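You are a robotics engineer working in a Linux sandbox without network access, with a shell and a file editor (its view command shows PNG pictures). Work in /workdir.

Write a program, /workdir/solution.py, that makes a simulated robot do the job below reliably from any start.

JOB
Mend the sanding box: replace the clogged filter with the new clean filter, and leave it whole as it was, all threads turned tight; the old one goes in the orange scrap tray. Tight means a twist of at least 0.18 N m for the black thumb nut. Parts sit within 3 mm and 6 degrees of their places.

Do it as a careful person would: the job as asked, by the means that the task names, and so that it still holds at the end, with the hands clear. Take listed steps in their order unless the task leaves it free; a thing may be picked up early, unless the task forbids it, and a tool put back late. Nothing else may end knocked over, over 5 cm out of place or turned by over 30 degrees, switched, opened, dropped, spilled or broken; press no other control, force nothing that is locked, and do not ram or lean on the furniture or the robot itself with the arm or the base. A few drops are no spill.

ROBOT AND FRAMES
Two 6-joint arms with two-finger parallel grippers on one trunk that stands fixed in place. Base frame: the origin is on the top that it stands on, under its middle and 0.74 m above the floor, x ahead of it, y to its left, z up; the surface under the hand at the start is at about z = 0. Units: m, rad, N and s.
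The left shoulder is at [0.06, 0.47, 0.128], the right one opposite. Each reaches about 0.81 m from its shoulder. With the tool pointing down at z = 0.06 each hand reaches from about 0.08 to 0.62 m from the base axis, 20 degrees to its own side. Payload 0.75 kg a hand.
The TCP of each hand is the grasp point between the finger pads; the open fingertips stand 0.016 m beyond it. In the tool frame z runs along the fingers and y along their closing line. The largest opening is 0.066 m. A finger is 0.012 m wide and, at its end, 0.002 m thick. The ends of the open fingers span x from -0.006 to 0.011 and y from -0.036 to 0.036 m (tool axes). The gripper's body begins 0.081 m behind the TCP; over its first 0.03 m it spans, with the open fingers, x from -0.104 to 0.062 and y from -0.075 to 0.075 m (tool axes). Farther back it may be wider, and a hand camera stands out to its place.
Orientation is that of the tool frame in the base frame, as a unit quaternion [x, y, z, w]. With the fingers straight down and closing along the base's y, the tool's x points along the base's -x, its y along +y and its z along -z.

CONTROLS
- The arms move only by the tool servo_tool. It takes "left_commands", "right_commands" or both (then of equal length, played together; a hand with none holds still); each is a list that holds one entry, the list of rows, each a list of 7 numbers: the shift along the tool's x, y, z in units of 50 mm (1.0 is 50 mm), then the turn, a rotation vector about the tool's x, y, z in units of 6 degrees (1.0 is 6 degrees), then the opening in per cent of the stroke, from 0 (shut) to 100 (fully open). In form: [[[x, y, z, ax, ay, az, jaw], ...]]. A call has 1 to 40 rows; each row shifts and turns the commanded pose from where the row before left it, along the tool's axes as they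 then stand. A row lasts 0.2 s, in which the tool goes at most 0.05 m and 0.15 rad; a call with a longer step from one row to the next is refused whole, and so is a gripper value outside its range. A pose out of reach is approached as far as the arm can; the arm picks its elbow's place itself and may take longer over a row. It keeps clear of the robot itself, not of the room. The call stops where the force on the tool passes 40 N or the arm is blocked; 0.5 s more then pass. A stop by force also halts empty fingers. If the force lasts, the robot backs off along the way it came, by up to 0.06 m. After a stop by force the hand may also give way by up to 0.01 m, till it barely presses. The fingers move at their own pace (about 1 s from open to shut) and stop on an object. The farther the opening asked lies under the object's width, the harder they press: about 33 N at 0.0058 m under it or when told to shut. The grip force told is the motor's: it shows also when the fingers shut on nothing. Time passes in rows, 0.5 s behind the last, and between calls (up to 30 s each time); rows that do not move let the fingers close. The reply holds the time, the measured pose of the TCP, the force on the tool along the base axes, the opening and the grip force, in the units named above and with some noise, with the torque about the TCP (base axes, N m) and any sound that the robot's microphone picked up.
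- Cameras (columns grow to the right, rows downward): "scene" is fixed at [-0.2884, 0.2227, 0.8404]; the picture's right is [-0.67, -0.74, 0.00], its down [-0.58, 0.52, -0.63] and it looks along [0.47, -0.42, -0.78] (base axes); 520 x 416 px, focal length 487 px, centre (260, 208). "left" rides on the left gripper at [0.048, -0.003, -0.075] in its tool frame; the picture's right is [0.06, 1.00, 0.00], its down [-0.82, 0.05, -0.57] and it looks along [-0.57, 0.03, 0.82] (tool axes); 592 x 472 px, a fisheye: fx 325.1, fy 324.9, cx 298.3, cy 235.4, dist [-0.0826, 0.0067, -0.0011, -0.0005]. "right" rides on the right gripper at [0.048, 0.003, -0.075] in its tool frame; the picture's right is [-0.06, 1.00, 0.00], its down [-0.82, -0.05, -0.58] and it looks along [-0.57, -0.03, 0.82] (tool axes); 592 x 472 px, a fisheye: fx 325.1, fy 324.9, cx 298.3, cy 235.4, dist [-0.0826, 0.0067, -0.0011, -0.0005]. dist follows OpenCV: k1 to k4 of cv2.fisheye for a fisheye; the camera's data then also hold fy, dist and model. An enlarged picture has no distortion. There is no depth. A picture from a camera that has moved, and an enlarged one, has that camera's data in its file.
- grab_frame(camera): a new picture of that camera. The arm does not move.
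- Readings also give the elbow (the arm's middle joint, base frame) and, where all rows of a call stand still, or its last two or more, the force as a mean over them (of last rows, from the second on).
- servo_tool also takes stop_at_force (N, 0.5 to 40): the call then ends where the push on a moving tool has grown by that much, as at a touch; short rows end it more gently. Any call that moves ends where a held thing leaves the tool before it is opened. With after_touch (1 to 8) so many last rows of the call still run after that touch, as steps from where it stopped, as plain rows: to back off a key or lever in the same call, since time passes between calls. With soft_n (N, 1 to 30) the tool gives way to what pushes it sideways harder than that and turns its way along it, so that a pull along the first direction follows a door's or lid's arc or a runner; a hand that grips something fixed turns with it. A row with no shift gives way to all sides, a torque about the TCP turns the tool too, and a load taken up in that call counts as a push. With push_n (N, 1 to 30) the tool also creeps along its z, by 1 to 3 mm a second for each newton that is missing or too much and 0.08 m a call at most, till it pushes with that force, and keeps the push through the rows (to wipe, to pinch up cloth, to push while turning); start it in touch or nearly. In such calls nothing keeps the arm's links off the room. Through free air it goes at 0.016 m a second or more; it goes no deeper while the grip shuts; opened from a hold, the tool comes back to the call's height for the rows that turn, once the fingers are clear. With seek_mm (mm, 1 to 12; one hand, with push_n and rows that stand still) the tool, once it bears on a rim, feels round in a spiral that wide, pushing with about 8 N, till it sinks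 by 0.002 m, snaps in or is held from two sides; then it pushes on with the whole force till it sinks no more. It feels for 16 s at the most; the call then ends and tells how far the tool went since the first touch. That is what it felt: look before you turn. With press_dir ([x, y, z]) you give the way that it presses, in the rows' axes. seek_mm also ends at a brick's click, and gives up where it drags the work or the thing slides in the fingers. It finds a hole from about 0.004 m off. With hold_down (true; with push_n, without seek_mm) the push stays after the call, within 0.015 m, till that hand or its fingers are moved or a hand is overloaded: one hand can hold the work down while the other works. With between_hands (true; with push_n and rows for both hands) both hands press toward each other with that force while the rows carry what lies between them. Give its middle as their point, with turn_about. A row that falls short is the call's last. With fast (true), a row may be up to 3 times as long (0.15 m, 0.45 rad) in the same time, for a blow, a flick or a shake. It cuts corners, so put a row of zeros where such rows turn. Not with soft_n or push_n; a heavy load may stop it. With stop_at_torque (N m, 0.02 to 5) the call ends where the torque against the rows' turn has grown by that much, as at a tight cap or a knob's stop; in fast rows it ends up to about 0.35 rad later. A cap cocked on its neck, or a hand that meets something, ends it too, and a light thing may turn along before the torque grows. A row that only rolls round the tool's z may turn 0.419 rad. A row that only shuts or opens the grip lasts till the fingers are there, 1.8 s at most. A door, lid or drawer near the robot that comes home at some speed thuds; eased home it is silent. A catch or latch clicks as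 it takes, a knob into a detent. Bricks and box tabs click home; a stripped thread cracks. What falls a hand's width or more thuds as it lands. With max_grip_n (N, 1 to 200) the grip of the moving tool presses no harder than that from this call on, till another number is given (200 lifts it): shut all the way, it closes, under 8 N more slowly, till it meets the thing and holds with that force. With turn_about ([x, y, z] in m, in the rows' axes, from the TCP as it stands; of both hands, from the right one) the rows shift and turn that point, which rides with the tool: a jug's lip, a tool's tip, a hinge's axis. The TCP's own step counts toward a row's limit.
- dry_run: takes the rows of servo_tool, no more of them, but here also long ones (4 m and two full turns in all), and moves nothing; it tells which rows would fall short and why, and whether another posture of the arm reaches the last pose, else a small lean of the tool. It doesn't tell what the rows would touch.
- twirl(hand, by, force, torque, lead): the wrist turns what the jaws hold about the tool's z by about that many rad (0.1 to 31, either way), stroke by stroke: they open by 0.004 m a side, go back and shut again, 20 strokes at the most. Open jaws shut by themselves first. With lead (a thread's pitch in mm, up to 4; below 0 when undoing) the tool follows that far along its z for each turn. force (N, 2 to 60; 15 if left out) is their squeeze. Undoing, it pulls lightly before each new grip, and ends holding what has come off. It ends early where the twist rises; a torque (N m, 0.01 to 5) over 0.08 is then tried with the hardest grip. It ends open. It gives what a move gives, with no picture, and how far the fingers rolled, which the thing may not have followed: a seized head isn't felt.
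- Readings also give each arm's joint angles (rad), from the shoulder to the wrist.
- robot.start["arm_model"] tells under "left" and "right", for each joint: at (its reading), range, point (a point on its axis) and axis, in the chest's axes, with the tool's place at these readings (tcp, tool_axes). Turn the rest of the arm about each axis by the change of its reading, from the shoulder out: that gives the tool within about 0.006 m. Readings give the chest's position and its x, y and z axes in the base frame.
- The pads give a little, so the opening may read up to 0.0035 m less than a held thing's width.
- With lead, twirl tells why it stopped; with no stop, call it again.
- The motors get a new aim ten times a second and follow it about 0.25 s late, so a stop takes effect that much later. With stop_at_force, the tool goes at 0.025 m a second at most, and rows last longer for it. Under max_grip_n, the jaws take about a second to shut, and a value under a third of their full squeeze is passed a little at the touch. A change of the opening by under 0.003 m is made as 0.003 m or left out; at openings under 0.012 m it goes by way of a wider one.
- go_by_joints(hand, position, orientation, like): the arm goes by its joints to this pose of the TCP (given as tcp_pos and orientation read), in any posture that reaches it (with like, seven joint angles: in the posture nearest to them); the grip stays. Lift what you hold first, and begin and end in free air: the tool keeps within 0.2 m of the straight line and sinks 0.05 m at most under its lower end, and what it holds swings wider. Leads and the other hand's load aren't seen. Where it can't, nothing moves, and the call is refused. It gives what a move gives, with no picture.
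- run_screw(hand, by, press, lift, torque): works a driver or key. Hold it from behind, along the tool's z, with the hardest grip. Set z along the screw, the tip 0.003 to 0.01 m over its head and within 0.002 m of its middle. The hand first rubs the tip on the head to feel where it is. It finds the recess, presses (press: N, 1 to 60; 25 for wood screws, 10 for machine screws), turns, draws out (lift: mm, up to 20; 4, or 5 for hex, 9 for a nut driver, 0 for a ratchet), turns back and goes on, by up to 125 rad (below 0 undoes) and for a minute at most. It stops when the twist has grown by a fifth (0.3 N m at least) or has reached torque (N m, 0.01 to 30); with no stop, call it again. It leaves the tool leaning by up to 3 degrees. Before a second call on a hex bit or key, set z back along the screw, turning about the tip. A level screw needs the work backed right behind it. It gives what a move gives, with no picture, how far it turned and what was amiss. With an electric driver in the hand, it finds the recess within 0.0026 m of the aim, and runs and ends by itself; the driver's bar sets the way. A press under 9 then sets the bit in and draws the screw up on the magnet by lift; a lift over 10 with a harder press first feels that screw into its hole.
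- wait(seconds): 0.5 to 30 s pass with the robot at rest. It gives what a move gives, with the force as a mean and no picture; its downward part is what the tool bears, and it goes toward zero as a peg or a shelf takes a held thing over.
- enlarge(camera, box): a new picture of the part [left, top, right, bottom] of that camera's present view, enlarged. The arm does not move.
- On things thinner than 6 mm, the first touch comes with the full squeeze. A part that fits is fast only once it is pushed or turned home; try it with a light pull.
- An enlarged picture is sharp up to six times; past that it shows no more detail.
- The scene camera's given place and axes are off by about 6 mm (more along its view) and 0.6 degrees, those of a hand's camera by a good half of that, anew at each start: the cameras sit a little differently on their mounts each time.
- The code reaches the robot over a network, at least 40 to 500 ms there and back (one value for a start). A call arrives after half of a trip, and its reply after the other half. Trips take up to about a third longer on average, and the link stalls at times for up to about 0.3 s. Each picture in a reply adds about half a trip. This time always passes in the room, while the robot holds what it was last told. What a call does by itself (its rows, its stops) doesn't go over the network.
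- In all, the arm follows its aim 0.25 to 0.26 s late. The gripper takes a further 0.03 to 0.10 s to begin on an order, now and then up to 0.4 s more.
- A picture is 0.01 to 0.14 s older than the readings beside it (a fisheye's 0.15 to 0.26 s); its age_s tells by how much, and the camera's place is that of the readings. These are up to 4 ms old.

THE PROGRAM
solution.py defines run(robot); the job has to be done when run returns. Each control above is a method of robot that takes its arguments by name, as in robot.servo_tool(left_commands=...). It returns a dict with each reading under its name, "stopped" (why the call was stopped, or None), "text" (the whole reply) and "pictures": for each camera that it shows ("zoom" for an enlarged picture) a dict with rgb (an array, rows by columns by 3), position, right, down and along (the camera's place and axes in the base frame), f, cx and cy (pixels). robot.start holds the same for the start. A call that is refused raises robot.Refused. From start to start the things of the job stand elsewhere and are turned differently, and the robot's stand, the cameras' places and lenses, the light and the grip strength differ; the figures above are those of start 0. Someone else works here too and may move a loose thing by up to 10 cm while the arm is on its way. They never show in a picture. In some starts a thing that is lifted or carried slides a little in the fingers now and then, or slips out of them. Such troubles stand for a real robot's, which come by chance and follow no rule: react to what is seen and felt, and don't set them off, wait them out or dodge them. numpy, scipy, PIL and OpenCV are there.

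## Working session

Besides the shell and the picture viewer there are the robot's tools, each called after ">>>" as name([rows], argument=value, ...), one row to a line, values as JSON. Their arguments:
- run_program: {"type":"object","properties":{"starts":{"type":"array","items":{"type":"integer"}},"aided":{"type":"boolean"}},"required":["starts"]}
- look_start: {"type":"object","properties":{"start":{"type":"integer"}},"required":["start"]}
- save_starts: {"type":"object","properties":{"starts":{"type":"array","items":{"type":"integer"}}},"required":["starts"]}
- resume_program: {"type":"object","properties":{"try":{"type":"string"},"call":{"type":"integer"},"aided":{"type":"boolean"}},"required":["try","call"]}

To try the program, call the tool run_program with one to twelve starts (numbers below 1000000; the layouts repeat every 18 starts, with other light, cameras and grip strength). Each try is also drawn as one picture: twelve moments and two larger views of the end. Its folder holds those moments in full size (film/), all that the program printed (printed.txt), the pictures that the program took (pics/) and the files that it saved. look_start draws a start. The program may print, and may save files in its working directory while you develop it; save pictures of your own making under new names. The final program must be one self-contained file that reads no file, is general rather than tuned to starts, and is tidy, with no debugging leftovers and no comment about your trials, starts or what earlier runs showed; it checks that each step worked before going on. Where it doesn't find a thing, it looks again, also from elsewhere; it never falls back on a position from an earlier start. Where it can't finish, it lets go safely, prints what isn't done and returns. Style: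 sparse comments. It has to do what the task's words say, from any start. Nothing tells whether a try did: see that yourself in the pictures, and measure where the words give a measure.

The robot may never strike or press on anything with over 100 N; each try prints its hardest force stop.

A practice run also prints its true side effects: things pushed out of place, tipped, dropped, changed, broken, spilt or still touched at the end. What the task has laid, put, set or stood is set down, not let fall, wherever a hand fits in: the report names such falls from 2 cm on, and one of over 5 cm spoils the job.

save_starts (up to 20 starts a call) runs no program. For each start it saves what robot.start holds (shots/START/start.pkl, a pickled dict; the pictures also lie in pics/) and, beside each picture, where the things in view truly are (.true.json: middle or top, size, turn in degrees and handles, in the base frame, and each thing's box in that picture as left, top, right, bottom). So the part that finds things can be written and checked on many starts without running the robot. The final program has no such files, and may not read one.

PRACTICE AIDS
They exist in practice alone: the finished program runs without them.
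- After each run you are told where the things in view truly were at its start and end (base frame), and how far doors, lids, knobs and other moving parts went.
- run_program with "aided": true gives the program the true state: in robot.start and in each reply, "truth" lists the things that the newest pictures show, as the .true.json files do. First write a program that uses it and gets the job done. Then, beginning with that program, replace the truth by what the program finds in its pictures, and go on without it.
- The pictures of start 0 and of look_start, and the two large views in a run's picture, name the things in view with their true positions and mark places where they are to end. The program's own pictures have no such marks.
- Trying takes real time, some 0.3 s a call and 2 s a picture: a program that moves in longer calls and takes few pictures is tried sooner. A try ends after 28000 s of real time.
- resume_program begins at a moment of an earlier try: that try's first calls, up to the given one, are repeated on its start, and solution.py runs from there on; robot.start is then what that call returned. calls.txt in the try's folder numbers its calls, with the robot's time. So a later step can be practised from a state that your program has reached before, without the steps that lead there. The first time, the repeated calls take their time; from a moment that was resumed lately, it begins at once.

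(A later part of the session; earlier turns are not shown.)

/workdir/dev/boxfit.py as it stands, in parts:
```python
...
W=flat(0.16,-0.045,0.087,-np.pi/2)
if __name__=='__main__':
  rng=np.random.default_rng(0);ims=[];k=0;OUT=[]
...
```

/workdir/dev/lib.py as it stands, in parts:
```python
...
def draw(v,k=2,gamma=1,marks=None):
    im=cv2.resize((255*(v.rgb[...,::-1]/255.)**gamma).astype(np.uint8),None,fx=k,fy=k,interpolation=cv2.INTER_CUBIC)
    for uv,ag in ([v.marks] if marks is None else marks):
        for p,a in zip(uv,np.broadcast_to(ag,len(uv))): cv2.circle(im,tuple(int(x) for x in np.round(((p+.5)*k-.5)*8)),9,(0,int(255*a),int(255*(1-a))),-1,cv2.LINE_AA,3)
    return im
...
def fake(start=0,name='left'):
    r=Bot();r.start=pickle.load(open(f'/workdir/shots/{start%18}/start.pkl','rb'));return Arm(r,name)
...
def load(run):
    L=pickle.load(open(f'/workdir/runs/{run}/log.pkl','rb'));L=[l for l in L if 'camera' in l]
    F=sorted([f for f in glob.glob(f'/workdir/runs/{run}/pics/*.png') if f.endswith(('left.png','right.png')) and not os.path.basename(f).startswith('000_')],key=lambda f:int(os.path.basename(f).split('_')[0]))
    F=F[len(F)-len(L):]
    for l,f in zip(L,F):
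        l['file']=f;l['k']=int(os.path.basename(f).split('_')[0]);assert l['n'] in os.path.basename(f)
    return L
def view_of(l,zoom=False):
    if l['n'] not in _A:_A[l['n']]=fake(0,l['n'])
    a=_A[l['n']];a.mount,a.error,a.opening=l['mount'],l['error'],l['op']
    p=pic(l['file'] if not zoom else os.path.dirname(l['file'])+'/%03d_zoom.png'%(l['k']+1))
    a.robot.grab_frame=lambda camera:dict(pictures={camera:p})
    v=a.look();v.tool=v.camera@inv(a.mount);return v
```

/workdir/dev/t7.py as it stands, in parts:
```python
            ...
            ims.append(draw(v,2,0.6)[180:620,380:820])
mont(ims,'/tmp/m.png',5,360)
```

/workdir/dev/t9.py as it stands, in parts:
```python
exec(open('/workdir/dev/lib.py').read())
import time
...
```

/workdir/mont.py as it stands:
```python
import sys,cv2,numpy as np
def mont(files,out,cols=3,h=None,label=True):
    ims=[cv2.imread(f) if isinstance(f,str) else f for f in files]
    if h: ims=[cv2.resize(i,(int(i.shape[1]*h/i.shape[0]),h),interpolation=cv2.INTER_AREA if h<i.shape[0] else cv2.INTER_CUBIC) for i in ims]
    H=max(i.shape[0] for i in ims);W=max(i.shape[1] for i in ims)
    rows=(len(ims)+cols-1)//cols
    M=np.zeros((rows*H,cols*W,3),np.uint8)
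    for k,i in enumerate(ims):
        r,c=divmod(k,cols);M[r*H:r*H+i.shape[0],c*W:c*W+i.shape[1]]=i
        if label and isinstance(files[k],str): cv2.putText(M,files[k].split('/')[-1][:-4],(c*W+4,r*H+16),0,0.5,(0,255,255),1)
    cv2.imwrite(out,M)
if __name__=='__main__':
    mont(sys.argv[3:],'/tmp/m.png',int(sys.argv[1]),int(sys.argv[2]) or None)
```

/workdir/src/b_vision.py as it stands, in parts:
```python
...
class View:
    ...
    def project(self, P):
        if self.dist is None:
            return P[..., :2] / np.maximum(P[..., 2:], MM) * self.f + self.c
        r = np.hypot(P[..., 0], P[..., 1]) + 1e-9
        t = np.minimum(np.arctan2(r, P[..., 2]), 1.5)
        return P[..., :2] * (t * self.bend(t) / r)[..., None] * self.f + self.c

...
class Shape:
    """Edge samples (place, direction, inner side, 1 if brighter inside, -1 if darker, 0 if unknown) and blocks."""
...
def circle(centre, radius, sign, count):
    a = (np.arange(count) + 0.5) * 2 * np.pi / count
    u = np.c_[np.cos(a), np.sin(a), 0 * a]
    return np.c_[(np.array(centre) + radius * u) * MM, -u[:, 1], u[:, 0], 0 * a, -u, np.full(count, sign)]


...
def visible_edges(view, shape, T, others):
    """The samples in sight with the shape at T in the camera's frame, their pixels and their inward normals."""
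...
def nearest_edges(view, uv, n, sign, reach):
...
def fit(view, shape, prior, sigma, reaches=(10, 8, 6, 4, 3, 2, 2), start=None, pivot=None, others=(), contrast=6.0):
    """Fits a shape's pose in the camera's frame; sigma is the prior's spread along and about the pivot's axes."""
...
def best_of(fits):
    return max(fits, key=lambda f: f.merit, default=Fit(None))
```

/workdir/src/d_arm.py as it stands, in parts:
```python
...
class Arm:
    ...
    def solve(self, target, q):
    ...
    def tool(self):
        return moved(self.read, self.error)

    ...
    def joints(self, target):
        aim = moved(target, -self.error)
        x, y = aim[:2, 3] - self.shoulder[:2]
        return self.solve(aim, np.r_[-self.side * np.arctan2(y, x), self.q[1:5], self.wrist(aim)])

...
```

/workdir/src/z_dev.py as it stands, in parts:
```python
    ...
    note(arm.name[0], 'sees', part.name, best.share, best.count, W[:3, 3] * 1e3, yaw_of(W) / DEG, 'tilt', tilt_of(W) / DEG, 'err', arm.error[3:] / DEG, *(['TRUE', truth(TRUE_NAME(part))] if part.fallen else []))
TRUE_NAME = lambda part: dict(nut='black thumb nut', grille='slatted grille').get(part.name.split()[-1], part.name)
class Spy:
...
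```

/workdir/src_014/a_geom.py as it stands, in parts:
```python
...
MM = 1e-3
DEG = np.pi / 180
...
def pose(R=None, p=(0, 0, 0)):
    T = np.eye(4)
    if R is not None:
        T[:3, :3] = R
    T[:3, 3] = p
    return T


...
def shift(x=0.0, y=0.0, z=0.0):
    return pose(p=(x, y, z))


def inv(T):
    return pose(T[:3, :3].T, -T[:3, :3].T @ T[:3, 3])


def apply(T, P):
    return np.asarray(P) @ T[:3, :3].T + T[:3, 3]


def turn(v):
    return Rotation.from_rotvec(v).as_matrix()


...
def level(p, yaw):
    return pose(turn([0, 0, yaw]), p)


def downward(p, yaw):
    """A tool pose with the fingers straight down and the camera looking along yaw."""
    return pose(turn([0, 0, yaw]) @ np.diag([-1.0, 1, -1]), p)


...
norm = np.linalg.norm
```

```bash
cd /workdir && for s in 27 1; do echo "== $s"; grep -e DROP -e TRUE -e MISHAP -e check -e stopped -e ===== runs/015_start$s/notes.txt | cut -c1-210 | sed 's/ err \[[^]]*\]//' | head -56; done
```

```text
== 27
12 18 ===== finding the clean filter
19 38 ===== taking off the left nut
127 204 ===== taking off the right nut
204 326 right stopped stopped in row 5 (right hand): the held thing left the tool; the commanded pose is now the measured one
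204 326 MISHAP the right nut slipped out of the fingers
211 336 r sees right nut 0.64 102 [ 296.83 -142.29   25.82] 90.0 tilt 0.07 TRUE [([0.302, 0.015, 0.018], -145.0, 0), ([0.298, -0.144, 0.018], 136.0, 180)]
213 339 r sees right nut 0.57 100 [ 297.04 -140.62   24.38] 90.0 tilt 0.13 TRUE [([0.302, 0.015, 0.018], -145.0, 0), ([0.298, -0.144, 0.018], 136.0, 180)]
257 398 ===== taking off the grille
302 459 ===== putting the clogged filter in the tray
326 500 DROP clogged filter [186.5 128.1 165.4]
327 501 MISHAP the clogged filter slipped out of the fingers
336 514 l sees clogged filter 0.9 317 [191.64 148.28  29.43] 176.74 tilt 0.55 TRUE [([0.189, 0.143, 0.034], -4.0, 0)]
338 536 l sees clogged filter 0.93 304 [192.09 148.74  29.72] 176.83 tilt 0.43 TRUE [([0.189, 0.143, 0.034], -4.0, 0)]
371 576 check clogged filter [-1.2  -1.42  0.35] 0.43 0.08
373 582 ===== fitting the clean filter
403 624 DROP clean filter [ 135.  -173.7  157.9]
404 625 MISHAP the clean filter slipped out of the fingers
419 644 r sees clean filter 0.92 315 [ 132.25 -209.1    30.31] 128.93 tilt 0.86 TRUE [([0.137, -0.214, 0.03], -52.0, 0)]
421 664 r sees clean filter 0.93 304 [ 132.38 -208.81   29.55] 128.56 tilt 0.61 TRUE [([0.137, -0.214, 0.03], -52.0, 0)]
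479 730 check clean filter [0.48 0.32 0.11] 0.26 0.02
481 736 ===== fitting the grille
506 777 DROP grille [198.5  72.2 156.3]
507 778 MISHAP the grille slipped out of the fingers
514 787 l sees grille 0.88 555 [210.79 111.9   65.88] 124.89 tilt 35.13 TRUE [([0.212, 0.109, 0.076], -57.0, 35)]
516 815 l sees grille 0.84 461 [210.71 111.41  66.17] 124.91 tilt 35.43 TRUE [([0.212, 0.109, 0.076], -57.0, 35)]
531 837 DROP grille [231.9 181.3 174.6]
532 838 MISHAP the grille slipped out of the fingers
546 860 l sees grille 0.86 423 [319.94 143.64  21.22] 115.08 tilt 16.04 TRUE [([0.322, 0.137, 0.032], -66.0, 15)]
549 890 l sees grille 0.83 558 [319.04 140.83  22.77] 114.89 tilt 15.58 TRUE [([0.322, 0.137, 0.032], -66.0, 15)]
640 1013 check grille [-0.49 -1.25  1.76] 0.25 -0.19
640 1013 ===== fitting and tightening the left nut
658 1039 DROP left nut [233.5   6.1 174.9]
659 1040 MISHAP the left nut slipped out of the fingers
665 1048 l sees left nut 0.75 98 [265.37  13.65  21.5 ] -90.0 tilt 0.04 TRUE [([0.263, 0.007, 0.018], -134.0, 0), ([0.299, -0.068, 0.018], 135.0, 180)]
667 1051 l sees left nut 0.75 100 [265.75  12.75  22.96] -90.0 tilt 0.12 TRUE [([0.263, 0.007, 0.018], -134.0, 0), ([0.299, -0.068, 0.018], 135.0, 180)]
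768 1234 left stopped stopped in row 5 (left hand): the torque grew by the amount asked; the commanded pose is now the measured one
794 1264 ===== fitting and tightening the right nut
812 1290 DROP right nut [167.  -67.  191.5]
813 1292 MISHAP the right nut slipped out of the fingers
819 1300 r sees right nut 0.51 98 [191.45 -63.88  92.98] 90.0 tilt 0.01 TRUE [([0.16, 0.033, 0.094], 102.0, 0), ([0.197, -0.071, 0.095], 138.0, 180)]
821 1302 r sees right nut 0.6 97 [193.3  -67.48  99.  ] 90.0 tilt 0.15 TRUE [([0.16, 0.033, 0.094], 102.0, 0), ([0.197, -0.071, 0.095], 138.0, 180)]
1048 1546 MISHAP the right nut does not go on its stud
1362 1887 MISHAP the right nut does not go on its stud
1642 2189 MISHAP the right nut does not go on its stud
1904 2473 MISHAP the right nut does not go on its stud
2170 2764 MISHAP the right nut does not go on its stud
2179 2776 DROP right nut [ 147.2 -152.6  151.6]
2180 2778 MISHAP the right nut slipped out of the fingers
== 1
13 17 ===== finding the clean filter
20 35 ===== taking off the left nut
123 192 ===== taking off the right nut
203 314 DROP right nut [216.7 -79.2 161.2]
204 315 MISHAP the right nut slipped out of the fingers
210 323 r sees right nut 0.46 99 [292.56  13.97  66.75] 90.0 tilt 0.05 TRUE [([0.304, 0.066, 0.018], -142.0, 0), ([0.19, -0.069, 0.101], -89.0, 90)]
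212 326 r sees right nut 0.45 99 [ 140.25 -227.47   10.32] 90.0 tilt 0.01 TRUE [([0.304, 0.066, 0.018], -142.0, 0), ([0.19, -0.069, 0.101], -89.0, 90)]
214 329 r sees right nut 0.62 100 [293.75  36.31  43.64] 90.0 tilt 0.19 TRUE [([0.304, 0.066, 0.018], -142.0, 0), ([0.19, -0.069, 0.101], -89.0, 90)]
216 333 r sees right nut 0.47 98 [307.91  44.36  48.82] 90.0 tilt 0.17 TRUE [([0.304, 0.066, 0.018], -142.0, 0), ([0.19, -0.069, 0.101], -89.0, 90)]
218 338 r sees right nut 0.45 99 [ 197.74 -197.37   14.6 ] 90.0 tilt 0.04 TRUE [([0.304, 0.066, 0.018], -142.0, 0), ([0.19, -0.069, 0.101], -89.0, 90)]
221 344 r sees right nut 0.68 100 [301.17  50.01  41.73] 90.0 tilt 0.12 TRUE [([0.304, 0.066, 0.018], -142.0, 0), ([0.19, -0.069, 0.101], -89.0, 90)]
223 347 r sees right nut 0.68 100 [306.91  49.48  24.79] 90.0 tilt 0.15 TRUE [([0.304, 0.066, 0.018], -142.0, 0), ([0.19, -0.069, 0.101], -89.0, 90)]
291 434 ===== taking off the grille
332 490 ===== putting the clogged filter in the tray
360 534 DROP clogged filter [188.3 196.1 165.2]
361 536 MISHAP the clogged filter slipped out of the fingers
369 548 l sees clogged filter 0.76 317 [180.37 197.28  33.39] 0.85 tilt 0.86 TRUE [([0.179, 0.191, 0.034], 1.0, 0)]
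372 570 l sees clogged filter 0.83 315 [185.28 198.76  32.58] 1.08 tilt 0.18 TRUE [([0.179, 0.191, 0.034], 1.0, 0)]
414 619 check clogged filter [-0.25  0.83  0.43] 0.61 -0.1
417 625 ===== fitting the clean filter
443 662 DROP clean filter [ 168.4 -100.9  156.8]
444 664 MISHAP the clean filter slipped out of the fingers
450 671 r sees clean filter 0.91 316 [ 166.81 -149.     68.04] -126.14 tilt 40.02 TRUE [([0.164, -0.139, 0.068], 46.0, 39)]
452 690 r sees clean filter 0.9 287 [ 167.16 -148.53   69.02] -127.16 tilt 39.14 TRUE [([0.164, -0.139, 0.068], 46.0, 39)]
474 718 right stopped stopped in row 8 (right hand): the force on the tool changed by as much as was asked; the commanded pose now lies on the row's line, as far along as the tool got
474 718 MISHAP the right hand was stopped
529 794 right stopped stopped in row 5 (right hand): the held thing left the tool; the commanded pose is now the measured one
529 794 MISHAP the clean filter slipped out of the fingers
546 821 r sees clean filter 0.87 317 [ 277.65 -355.04   29.7 ] 0.93 tilt 5.21 TRUE [([0.279, -0.377, 0.02], 1.0, 0)]
548 844 r sees clean filter 0.9 315 [ 274.21 -372.11   18.99] -0.02 tilt 2.75 TRUE [([0.279, -0.377, 0.02], 1.0, 0)]
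610 918 check clean filter [-0.09  0.41  0.27] 0.3 -0.08
612 924 ===== fitting the grille
639 966 DROP grille [183.8  66.4 154.7]
640 967 MISHAP the grille slipped out of the fingers
647 976 l sees grille 0.8 573 [197.81 127.7   76.29] 110.06 tilt 23.31 TRUE [([0.192, 0.123, 0.085], -69.0, 24)]
649 1004 l sees grille 0.79 556 [197.74 127.68  75.57] 110.35 tilt 24.05 TRUE [([0.192, 0.123, 0.085], -69.0, 24)]
667 1032 DROP grille [306.  491.4 164.6]
668 1034 MISHAP the grille slipped out of the fingers
685 1062 l sees grille 0.7 528 [287.68 443.78  10.2 ] 173.35 tilt 3.38 TRUE [([0.292, 0.462, 0.011], -7.0, 0)]
689 1095 l sees grille 0.61 535 [288.32 456.75   1.75] 173.24 tilt 2.45 TRUE [([0.292, 0.462, 0.011], -7.0, 0)]
739 1161 check grille [ 0.81 -1.05  2.  ] 0.85 -0.01
739 1161 ===== fitting and tightening the left nut
745 1169 MISHAP lost sight of the left nut
758 1185 MISHAP lost sight of the left nut
789 1228 MISHAP lost sight of the left nut
811 1253 MISHAP lost sight of the left nut
822 1268 MISHAP lost sight of the left nut
840 1289 MISHAP lost sight of the left nut
```

```bash
cd /workdir && cat > dev/t10.py <<'E'
exec(open('/workdir/dev/lib.py').read())
def crop(l,p,half=0.03,size=250,gamma=.55):
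    v=view_of(l);P=apply(inv(v.camera),p);uv=v.project(P);r=half/norm(P)*325
    M=np.array([[size/2/r,0,size/2-uv[0]*size/2/r],[0,size/2/r,size/2-uv[1]*size/2/r]])
    im=cv2.warpAffine((255*(v.rgb[...,::-1]/255.)**gamma).astype(np.uint8),M,(size,size),flags=cv2.INTER_CUBIC)
    return im
if __name__=='__main__':
    ims=[]
    for run,calls in (('015_start27',(211,213,216,218,220,222)),('015_start32',(159,162,164,167)),('015_start29',(238,255)),('015_start1',(210,742,744,755,757,786))):
        L=load(run)
        for c in calls:
            l=min(L,key=lambda l:abs(l['call']-c))
            nuts=[t for t in l['truth'] if t['name']=='black thumb nut' and t['tilt']>5] or [t for t in l['truth'] if t['name']=='black thumb nut']
            t=nuts[0];im=crop(l,t['centre'])
            cv2.putText(im,'%s %d t%d'%(run[9:],l['call'],t['tilt']),(3,14),0,.5,(0,255,255),1);ims.append(im)
    cv2.imwrite('/tmp/m.png',np.vstack([np.hstack(ims[i:i+6]) for i in range(0,18,6)]))
E
python3 dev/t10.py
```

```text
(no output)
```

View /tmp/m.png

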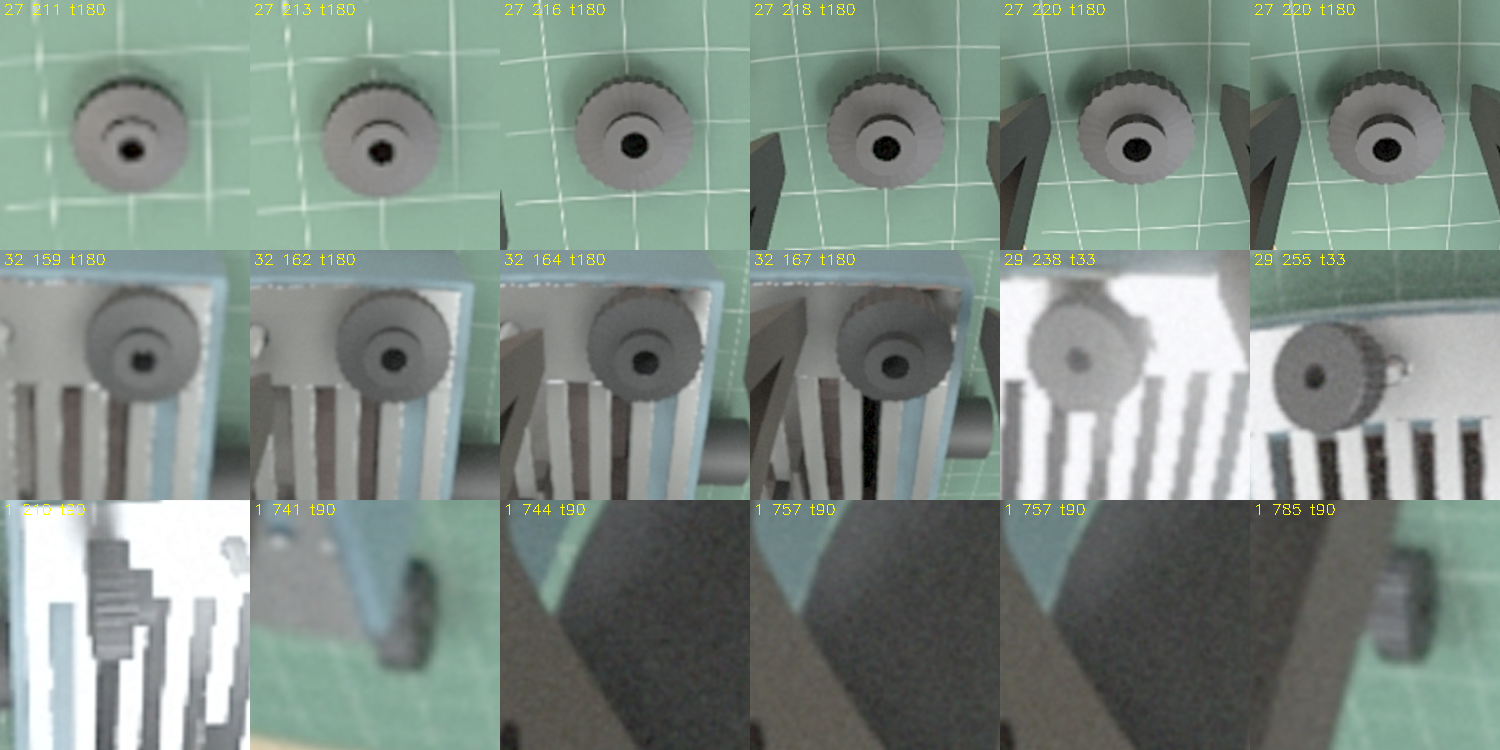

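```bash
cd /workdir && python3 - <<'E'
exec(open('/workdir/dev/lib.py').read())
L=load('015_start4');F=[l['file'] for l in L if l['call'] in (365,367,376,378)]
L=load('015_start27')
prev=None
for l in L:
    if l['call']>815:
        b=[(t['centre'][:2],t['yaw']) for t in l['truth'] if t['name']=='sanding box']
        if b and b!=prev and (prev is None or abs(b[0][1]-prev[0][1])>=2): print(l['call'],b);prev=b
F+=[l['file'] for l in L if l['call'] in range(840,846)][:2]
os.system('python3 mont.py 3 400 '+' '.join(F))
E
awk '$1>=826 && $1<=905' runs/015_start27/notes.txt | cut -c1-220 | sed 's/ err \[[^]]*\]//' | head -24; awk '$1>=466 && $1<=476' runs/015_start1/trace.txt | cut -c1-200;  grep -n "^47[2-4] " runs/015_start1/notes.txt | cut -c1-200
```

```text
819 [([0.175, -0.045], -90.0)]
1272 [([0.173, -0.053], -94.0)]
1554 [([0.171, -0.061], -96.0)]
1797 [([0.168, -0.07], -99.0)]
1820 [([0.167, -0.074], -101.0)]
827 1309 r sees right nut 0.49 93 [192.93 -68.95  99.38] 91.17 tilt 0.17
829 1311 r sees right nut 0.44 93 [192.91 -69.18  98.9 ] 91.17 tilt 0.16
830 1312 r grips right nut 26.2 [-0.19 -0.39  1.   -0.16  0.19 -0.18]
835 1319 r feels right nut 0.43 68 [-0.68  0.23  7.19 -0.15  1.55 -0.19]
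838 1322 r sees box 0.77 329 [154.69 -42.85  84.15] 90.55 tilt 0.51
841 1326 r feels right nut 0.54 68 [-0.76  0.23  7.41 -0.14  3.01 -0.19]
843 1328 r sees box 0.77 328 [155.03 -43.01  82.99] 89.87 tilt 0.57
846 1332 r lowered right nut [ 0.25 -0.02 11.89  0.12 -0.1  -0.04] aim 10.5 [ 0.  -1.4  8.5] [([0.16, 0.033, 0.094], 102.0, 0), ([0.16, -0.121, 0.109], 137.0, 177)]
849 1335 r feels right nut 0.52 68 [-0.8   0.19  7.53 -0.16  3.47 -0.19]
852 1338 r sees box 0.74 326 [154.74 -43.11  83.26] 89.79 tilt 0.18
855 1342 r lowered right nut [ 0.52  0.17 12.1  -0.01 -0.36  0.12] aim 10.5 [ 1.2 -2.6 16.1] [([0.16, 0.033, 0.094], 103.0, 0), ([0.16, -0.121, 0.109], 137.0, 176)]
858 1344 r feels right nut 0.48 68 [-0.72  0.2   7.41 -0.17  3.78 -0.19]
860 1346 r sees box 0.76 325 [154.78 -42.41  84.03] 89.82 tilt 0.11
864 1352 r lowered right nut [-0.29  0.12 11.75  0.1   0.03 -0.23] aim 10.5 [-1.4 -1.1  9. ] [([0.16, 0.033, 0.094], 103.0, 0), ([0.159, -0.121, 0.109], 137.0, 176)]
867 1354 r feels right nut 0.5 68 [-0.77  0.23  7.51 -0.16  4.08 -0.19]
869 1356 r sees box 0.77 324 [154.88 -42.5   84.03] 89.83 tilt 0.05
873 1362 r lowered right nut [ 0.36  1.   11.92  0.68 -0.17 -0.07] aim 9.0 [ 0.2  2.  14.3] [([0.16, 0.033, 0.094], 103.0, 0), ([0.16, -0.118, 0.109], 137.0, 175)]
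876 1365 r feels right nut 0.5 68 [-0.79  0.2   7.58 -0.18  3.88 -0.19]
878 1367 r sees box 0.76 325 [155.08 -42.62  83.85] 89.85 tilt 0.15
881 1372 r lowered right nut [-0.34 -0.06 11.89  0.14 -0.11  0.06] aim 10.5 [-3.2 -4.5 16.4] [([0.16, 0.033, 0.094], 103.0, 0), ([0.158, -0.12, 0.109], 137.0, 176)]
884 1374 r feels right nut 0.47 67 [-0.94  0.11  8.36 -0.15  5.03 -0.19]
886 1376 r sees box 0.75 321 [154.94 -42.55  84.09] 89.76 tilt 0.14
897 1388 r lowered right nut [-0.68 -0.12 12.35 -0.09  0.1  -0.  ] aim 10.5 [-1.6 -1.1 12.2] [([0.16, 0.033, 0.094], 103.0, 0), ([0.158, -0.121, 0.109], 136.0, 178)]
900 1390 r feels right nut 0.47 68 [-0.66  0.13  7.92 -0.14  6.06 -0.19]
466 705.4 r step [ 172.8 -153.8  110.2] miss [ 0.6  -0.1  -0.8   0.04  0.12  0.13] lead [  3. -17.  -7.  -2.   2.   2.] F [-0.6  0.6 -3.7] op 7.0
467 706.9 r step [ 173.4 -154.2  123. ] miss [ 1.2  -0.5   0.75 -0.14  0.09 -0.56] lead [  2. -17.  -7.  -2.   2.   2.] F [ 1.4  0.2 -3.2] op 7.0
468 708.4 r step [ 172.6 -154.1  134.7] miss [ 0.4  -0.4   1.2   0.14 -0.33  0.01] lead [  2. -17.  -7.  -2.   2.   2.] F [-0.6  0.  -3.5] op 7.0
469 709.7 r step [ 171.6 -152.9  168.2] miss [-1.    1.2  -1.8  -0.26 -0.03  0.11] lead [ -6. -17.  -7.  -2.   2.   2.] F [ 0.2  1.1 -3.5] op 7.0
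470 711.7 r step [ 171.  -137.1  169.1] miss [-1.3   0.55 -0.76  0.27  0.18  0.34] lead [ 2. 17. -7. -2.  2.  2.] F [-2.1 -4.6 -2.8] op 7.0
471 714.0 r step [ 203.8 -215.1  162.9] miss [-0.83  1.01  2.9  -0.01  0.25  0.48] lead [ -2. -17.   7.   2.  -2.   2.] F [2.3 3.7 0.6] op 7.0
472 715.7 r step [ 205.2 -216.3  101.1] miss [ 0.57 -0.19 -0.13 -0.05 -0.31 -0.45] lead [-2. 17.  7.  5. -2. -2.] F [0.8 0.8 1.9] op 7.0
475 720.1 r step [ 203.8 -218.8   88.4] miss [-0.4   0.2  -1.4  -0.45  0.47 -0.05] lead [ -1. -17.  -7.  -2.   2.   2.] F [ 0.4  0.3 -3.1] op 7.0
476 721.6 r step [ 204.1 -218.7   99.9] miss [-0.1   0.3   0.1  -0.3   0.23  0.28] lead [ -3. -17.  -7.  -2.   2.   2.] F [-0.9  0.7 -2.6] op 7.0
130:473 716 r feels clean filter 0.93 191 [  3.74  -0.01   0.69   0.08 -18.39  -0.11]
131:474 718 right stopped stopped in row 8 (right hand): the force on the tool changed by as much as was asked; the commanded pose now lies on the row's line, as far along as the tool got
132:474 718 MISHAP the right hand was stopped
```

View /tmp/m.png

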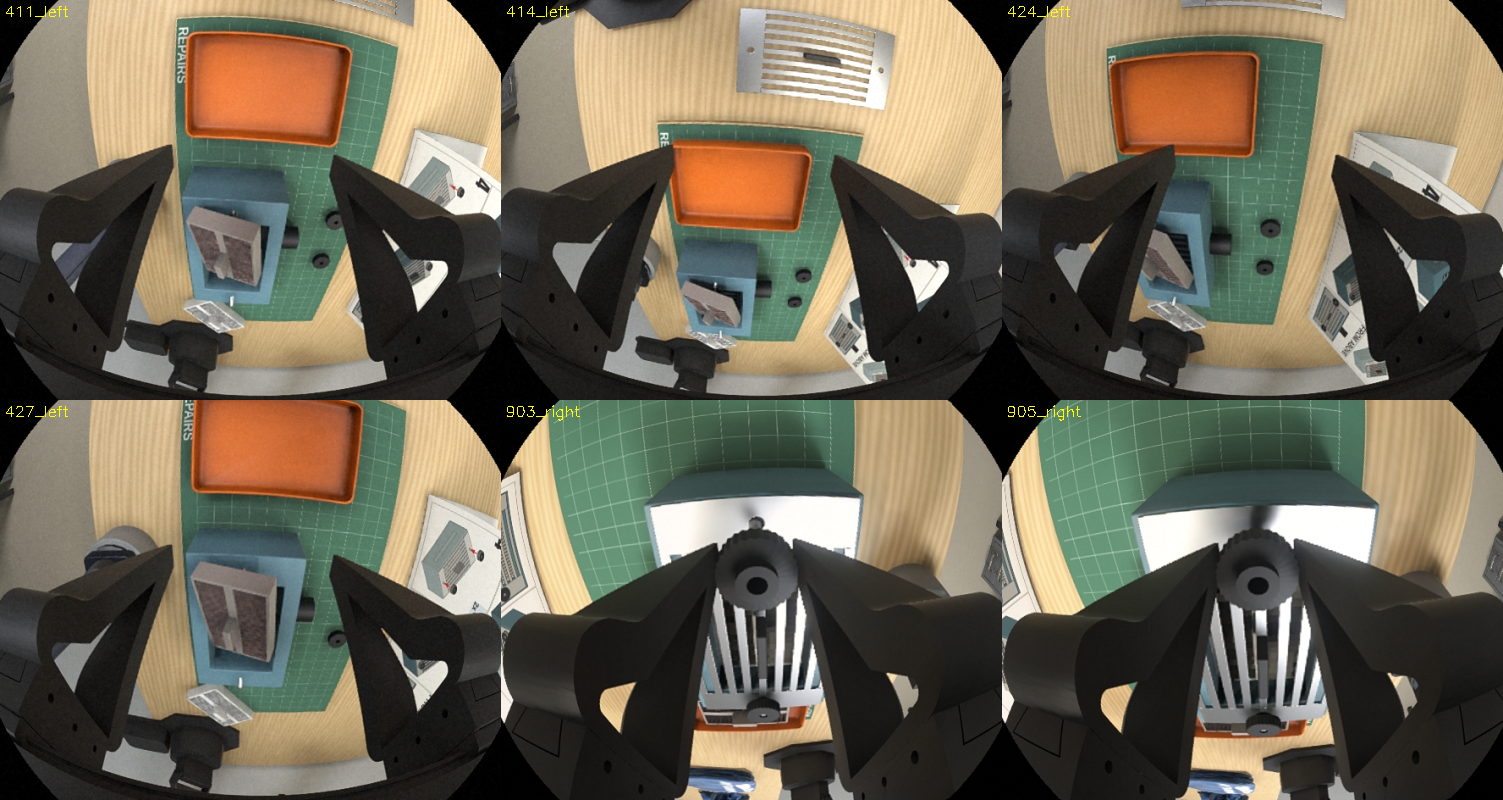

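```bash
cd /workdir && awk '$1>=1240 && $1<=1274' runs/015_start27/notes.txt | cut -c1-200 | sed 's/ err \[[^]]*\]//; s/(\[0.16, 0.033, 0.094\], 10..0, 0), //' ; awk '$1>=1250 && $1<=1272' runs/015_start27/trace.txt | cut -c1-200 | sed 's/lead \[[^]]*\]//'
```

```text
1243 1757 r sees box 0.72 312 [154.4  -44.17  84.25] 89.24 tilt 0.12
1252 1767 r lowered right nut [-0.08 -0.47 12.52  0.3  -0.11 -0.06] aim 10.5 [13.2  1.7  6.2] [([0.159, 0.03, 0.094], 102.0, 0), ([0.156, -0.122, 0.107], 137.0, 152)]
1255 1770 r feels right nut 0.27 66 [-0.93  0.2  14.01 -0.11  6.93 -0.2 ]
1258 1773 r sees box 0.73 321 [153.09 -45.25  84.44] 88.28 tilt 0.13
1261 1776 r sees box 0.73 311 [153.12 -45.36  84.25] 88.23 tilt 0.22
1269 1786 r lowered right nut [ 0.04 -0.65 11.35  0.    0.16  0.56] aim 10.5 [ 8.6 10.2  8.3] [([0.162, 0.028, 0.094], 100.0, 0), ([0.154, -0.125, 0.106], 137.0, 152)]
1272 1788 r feels right nut 0.27 66 [-0.56  0.19 13.08 -0.06  7.45 -0.2 ]
1250 1764.8 r step [ 152.9 -119.9  117.2] miss [ 1.82  0.33  0.32 -0.02 -0.11  0.11]  F [13.6  9.4 -1. ] op 26.2
1251 1765.7 r step [ 151.2 -120.8  117.5] miss [ 0.12 -0.57  0.62  0.06 -0.04  0.27]  F [12.3  9.7 -1.5] op 26.2
1252 1767.2 r step [ 151.  -120.7  117.4] miss [-0.08 -0.47  2.02  0.3  -0.11 -0.06]  F [13.2  1.7  6.2] op 26.2
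1253 1768.1 r step [ 150.9 -120.7  117.4] miss [-0.1 -0.  -0.  -0.  -0.  -0. ]  F [12.3  5.5  7.1] op 26.2
1254 1769.8 r step [ 138.6 -121.4  121.5] miss [-12.3   -0.7   -1.9   -0.46   1.44   0.56]  F [ 0.2 -0.1 -2.4] op 26.2
1256 1772.1 r step [ 150.4 -120.8  121. ] miss [-3.18  0.72  0.26  0.05 -0.04  0.19]  F [-1.1 -2.6 -0.1] op 26.2
1257 1773.0 r step [ 153.8 -121.4  121.1] miss [ 0.22  0.12  0.36  0.15  0.23 -0.2 ]  F [-1.4 -2.5 -1. ] op 26.2
1259 1774.6 r step [ 152.1 -122.   120.9] miss [ 1.11  0.58 -0.02 -0.04 -0.2   0.1 ]  F [ 2.1  4.3 -0.3] op 26.2
1260 1775.5 r step [ 151.1 -122.7  121.1] miss [ 0.11 -0.12  0.18  0.04  0.05  0.03]  F [2.5 4.2 0.1] op 26.2
1262 1777.9 r step [ 150.4 -121.8  119.3] miss [ 1.24  0.85  2.35  0.41 -0.07 -0.02]  F [0.9 1.4 7.3] op 26.2
1263 1778.8 r step [ 150.5 -121.5  117.6] miss [ 1.34  1.15  0.65  0.48 -0.48 -0.04]  F [4.1 5.9 4.1] op 26.2
1264 1779.9 r step [ 150.5 -121.4  117.2] miss [ 1.34  1.25  0.25  0.4  -0.39 -0.03]  F [4.4 2.7 0.3] op 26.2
1265 1780.8 r step [ 150.5 -121.4  117.3] miss [ 1.34  1.25  0.35  0.4  -0.25  0.3 ]  F [ 5.5  6.9 -0.7] op 26.2
1266 1781.7 r step [ 150.5 -121.4  117.3] miss [ 1.34  1.25  0.35  0.4  -0.07 -0.1 ]  F [ 6.6  9.2 -1.7] op 26.2
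1267 1782.8 r step [ 150.1 -121.8  117.4] miss [ 0.94  0.85  0.45  0.08 -0.2  -0.43]  F [ 8.1 15.9  0.9] op 26.2
1268 1784.1 r step [ 149.3 -123.2  117.7] miss [ 0.14 -0.55  0.75 -0.15  0.03 -0.18]  F [10.3 17.4 -1.3] op 26.2
1269 1785.6 r step [ 149.2 -123.3  116.3] miss [ 0.04 -0.65  0.85  0.    0.16  0.56]  F [ 8.6 10.2  8.3] op 26.2
1270 1786.5 r step [ 149.2 -123.4  116. ] miss [-0.   -0.1  -0.3   0.01 -0.    0.08]  F [ 8.  10.7  0.6] op 26.2
1271 1788.2 r step [ 147.9 -124.4  118.6] miss [-1.3  -1.   -3.4  -0.56  0.57  0.27]  F [ 7.2 12.7 -8. ] op 26.2
```

```bash
cd /workdir && cat > dev/t11.py <<'E'
exec(open('/workdir/dev/lib.py').read())
def shape_fn(g,eye):
    R,H,r,h,hole,hb=g
    E=[circle((0,0,H/2),hole,-1,16),circle((0,0,-H/2-h),hole,-1,16),circle((0,0,H/2),R,0,48),circle((0,0,-H/2),R,0,48),circle((0,0,-H/2-h),r,0,24),circle((0,0,-H/2-hb),r,0,24)]
    return np.vstack(E)
def vis(E,eye,g):
    R,H,r,h,hole,hb=g
    d=eye-E[:,:3];d/=norm(d,axis=1)[:,None]
    P=(E[:,None,:3]+d[:,None]*np.arange(1,30)[:,None]*MM)/MM
    rad=norm(P[...,:2],axis=2);z=P[...,2]
    return ~(((rad<R-.15)&(abs(z)<H/2-.05))|((rad<r-.15)&(z<-H/2+.1)&(z>-H/2-h+.05))).any(1)
g0=[13.6,10,7,5,3.3,0]
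views=[];Ts=[]
for run,calls,flip in (('015_start27',(216,218,220,835,841),1),('015_start32',(162,164,167),1),('015_start33',(190,194,198),1),('014_start19',None,0),('014_start28',None,0)):
    L=load(run)
    if calls is None: S=[l for l in L if 'nut' in l.get('part','') and l['call']>400][2:6]
    else: S=[min(L,key=lambda l:abs(l['call']-c)) for c in calls]
    for l in S:
        v=view_of(l)
        W=l['found'] if 'found' in l else v.tool@l['held']
        T=inv(v.camera)@W@shift(z=-5*MM)@(pose(turn([np.pi,0,0])) if flip else np.eye(4))
        eye=inv(T)[:3,3];E=shape_fn(g0,eye);S_=Shape([E[vis(E,eye,g0)]])
        b=best_of(fit(v,S_,T,[.004,.004,.004,.01,.01,.002],(4,3,2,2),T@shift(x,y,z),contrast=3) for x in(-.002,0,.002) for y in (-.002,0,.002) for z in (-.004,0,.004))
        views.append(v);Ts.append(b.T);print(run,l['call'],flip,round(b.share,2),b.count)
g=np.array(g0,float)
for it in range(8):
    n=len(g);N=n+3*len(views);Hh=np.zeros((N,N));bb=np.zeros(N);rs=[]
    for k,(v,T) in enumerate(zip(views,Ts)):
        eye=inv(T)[:3,3];E0=shape_fn(g,eye);ok=vis(E0,eye,g)
        D=[(shape_fn(g+1e-3*np.eye(n)[i],eye)[:,:3]-E0[:,:3])/1e-3 for i in range(n)]
        S_=Shape([np.c_[E0,np.arange(len(E0))][ok]])
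        E,P,uv,nn=visible_edges(v,S_,T,());idx=E[:,10].astype(int)
        off,st=nearest_edges(v,uv,nn,E[:,9],3)
        gr=np.stack([((v.project(P+d*1e-5)-uv)*nn).sum(1)/1e-5 for d in T[:3,:3].T],1)
        J=np.zeros((len(E),N));J[:,n+3*k:n+3*k+3]=gr
        for i in range(n):J[:,i]=(gr*D[i][idx]).sum(1)
        w=st**2/(st**2+9)/(1+off**2)**1.5
        Hh+=J.T@(J*w[:,None]);bb+=J.T@(w*off);v.marks=(uv,st**2/(st**2+9)*np.exp(-off**2));rs.append(v.marks[1].mean())
    Hh[0,0]+=1e6;Hh[:n,:n]+=np.eye(n)*.1
    d=np.linalg.solve(Hh,bb);g+=d[:n];Ts=[T@shift(*d[n+3*k:n+3*k+3]) for k,T in enumerate(Ts)]
print(g,np.round(rs,2))
ims=[]
for v,T in list(zip(views,Ts))[:18]:
    im=draw(v,4,.55);c=(v.project(T[:3,3])*4).astype(int);r=int(.022/norm(T[:3,3])*325*4)
    ims.append(cv2.resize(im[max(0,c[1]-r):c[1]+r,c[0]-r:c[0]+r],(250,250),interpolation=cv2.INTER_AREA))
cv2.imwrite('/tmp/m.png',np.vstack([np.hstack([ims[i] for i in row]) for row in ((1,2,4,7,10,14),)]))
E
python3 dev/t11.py | tail -22
```

```text
015_start27 216 1 0.66 122
015_start27 218 1 0.62 122
015_start27 220 1 0.6 122
015_start27 835 1 0.61 100
015_start27 841 1 0.55 100
015_start32 162 1 0.6 122
015_start32 164 1 0.48 121
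015_start32 167 1 0.45 123
015_start33 190 1 0.6 123
015_start33 194 1 0.48 123
015_start33 198 1 0.45 124
014_start19 475 0 0.61 86
014_start19 479 0 0.55 86
014_start19 602 0 0.71 88
014_start19 605 0 0.68 85
014_start28 471 0 0.63 86
014_start28 473 0 0.54 86
014_start28 636 0 0.72 88
014_start28 639 0 0.66 86
[13.6   8.73  6.8   5.26  3.09  1.01] [0.67 0.72 0.71 0.65 0.56 0.67 0.58 0.55 0.69 0.62 0.57 0.63 0.61 0.75 0.7  0.62 0.56 0.74 0.63]
```

View /tmp/m.png

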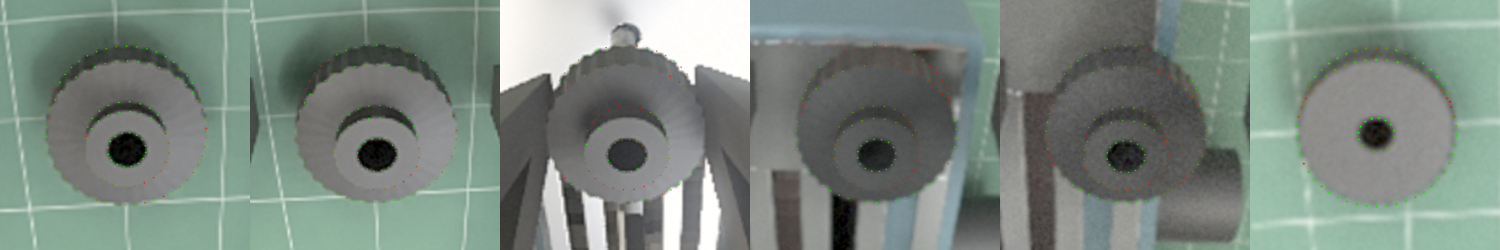

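```bash
cd /workdir && python3 - <<'E'
exec(open('/workdir/dev/lib.py').read())
a=fake(0,'right')
print(a.points, a.home_tool[:3,3])
for x,y,yaw in ((.33,-.45,0),(.38,-.45,0),(.43,-.45,0),(.48,-.45,0),(.36,-.45,180)):
    out=[]
    for z in (0.01,0.07):
      for p in (-52,-38,0,38,52):
        T=level((x,y,z),yaw*DEG)@pose(turn([0,p*DEG,0]))@downward((0,0,.0145),0)
        q=a.joints(T);ok=np.all(q>a.limits[:,0])&np.all(q<a.limits[:,1])
        out.append('%d:%s%.2f,%.2f,%.2f'%(p,'' if ok else 'X',q[1],q[2],q[4]))
    print(x,y,yaw,' '.join(out[:5]),'\n           ',' '.join(out[5:]))
# everything ever seen on the table
from collections import defaultdict
D=defaultdict(list)
for f in glob.glob('shots/*/pics/*.true.json')+glob.glob('shots/*/*.true.json'):
    j=json.load(open(f))
    for t in (j if isinstance(j,list) else j.get('things',[])):
        if 'centre' in t: D[t['name']].append(t['centre']+[t.get('yaw',0)]+list(t['size']))
for r in glob.glob('runs/01[345]_*'):
    for l in load(os.path.basename(r))[::10]:
        for t in l['truth'] or []:
            if 'centre' in t and t['name'] not in('black thumb nut','slatted grille','clean filter','clogged filter'): D[t['name']].append(t['centre']+[t.get('yaw',0)]+list(t['size']))
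np.set_printoptions(precision=3)
for k,v in D.items():
    v=np.array([x for x in v if len(x)==7]);print(k,v.min(0),v.max(0))
E
```

```text
[[ 0.06 -0.47  0.08]
 [ 0.06 -0.47  0.13]
 [ 0.13 -0.45  0.43]
 [ 0.32 -0.41  0.44]
 [ 0.42 -0.38  0.45]
 [ 0.42 -0.38  0.35]] [ 0.42 -0.38  0.25]
0.33 -0.45 0 -52:X-0.10,2.99,0.66 -38:-0.26,2.84,0.13 0:-0.03,2.35,0.82 38:0.42,1.87,1.51 52:0.59,1.72,1.74 
            -52:-0.56,2.92,0.19 -38:-0.54,2.74,0.29 0:-0.16,2.25,1.05 38:0.30,1.82,1.68 52:0.47,1.69,1.89
0.38 -0.45 0 -52:0.01,2.83,-0.60 -38:-0.10,2.68,0.12 0:0.11,2.17,0.86 38:0.55,1.64,1.62 52:0.72,1.46,1.87 
            -52:-0.33,2.77,0.23 -38:-0.33,2.60,0.22 0:-0.01,2.08,1.07 38:0.45,1.59,1.77 52:0.62,1.43,2.01
0.43 -0.45 0 -52:0.10,2.66,-0.53 -38:0.03,2.51,-0.08 0:0.25,1.97,0.93 38:0.69,1.37,1.74 52:0.88,1.14,2.03 
            -52:-0.16,2.61,-0.23 -38:-0.16,2.44,0.21 0:0.14,1.89,1.11 38:0.61,1.31,1.89 52:0.79,1.11,2.15
0.48 -0.45 0 -52:0.20,2.48,-0.45 -38:0.15,2.33,0.04 0:0.38,1.75,1.01 38:0.87,1.03,1.91 52:X1.12,0.67,2.26 
            -52:-0.01,2.44,-0.20 -38:-0.01,2.27,0.23 0:0.29,1.67,1.18 38:0.80,0.95,2.05 52:X1.05,0.60,2.40
0.36 -0.45 180 -52:X0.67,1.57,1.81 -38:X0.50,1.74,1.57 0:X0.06,2.24,0.84 38:-0.16,2.75,0.13 52:X-0.03,2.89,-0.63 
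            -52:X0.56,1.54,1.95 -38:X0.39,1.68,1.73 0:X-0.07,2.15,1.06 38:-0.41,2.66,0.24 52:-0.41,2.83,0.22
clean filter [   0.077   -0.328    0.029 -175.       0.118    0.07     0.039] [  0.199  -0.198   0.03  176.      0.118   0.07    0.039]
slatted grille [  0.16   -0.045   0.095 -90.      0.184   0.104   0.021] [  0.16    0.005   0.095 -90.      0.184   0.104   0.021]
black thumb nut [  0.16   -0.123   0.094 -90.      0.028   0.028   0.015] [  0.16    0.083   0.094 -90.      0.028   0.028   0.015]
clogged filter [  0.16   -0.045   0.062 -90.      0.118   0.07    0.039] [  0.16    0.005   0.062 -90.      0.118   0.07    0.039]
sanding box [   0.162   -0.08     0.056 -102.       0.188    0.142    0.091] [  0.18    0.006   0.056 -86.      0.188   0.142   0.091]
repair board [  0.205  -0.053   0.005 -90.      0.56    0.26    0.01 ] [  0.211   0.006   0.005 -90.      0.56    0.26    0.01 ]
sanding box leaflet [   0.474   -0.146    0.133 -102.       0.42     0.193    0.265] [  0.534   0.065   0.133 -78.      0.42    0.193   0.265]
orange scrap tray [  0.18    0.147   0.023 -90.      0.12    0.17    0.025] [  0.187   0.206   0.023 -90.      0.12    0.17    0.025]
folded blue t-shirt [  0.31    0.653   0.01  -91.      0.215   0.244   0.021] [  0.313   0.707   0.031 -89.      0.215   0.244   0.021]
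```

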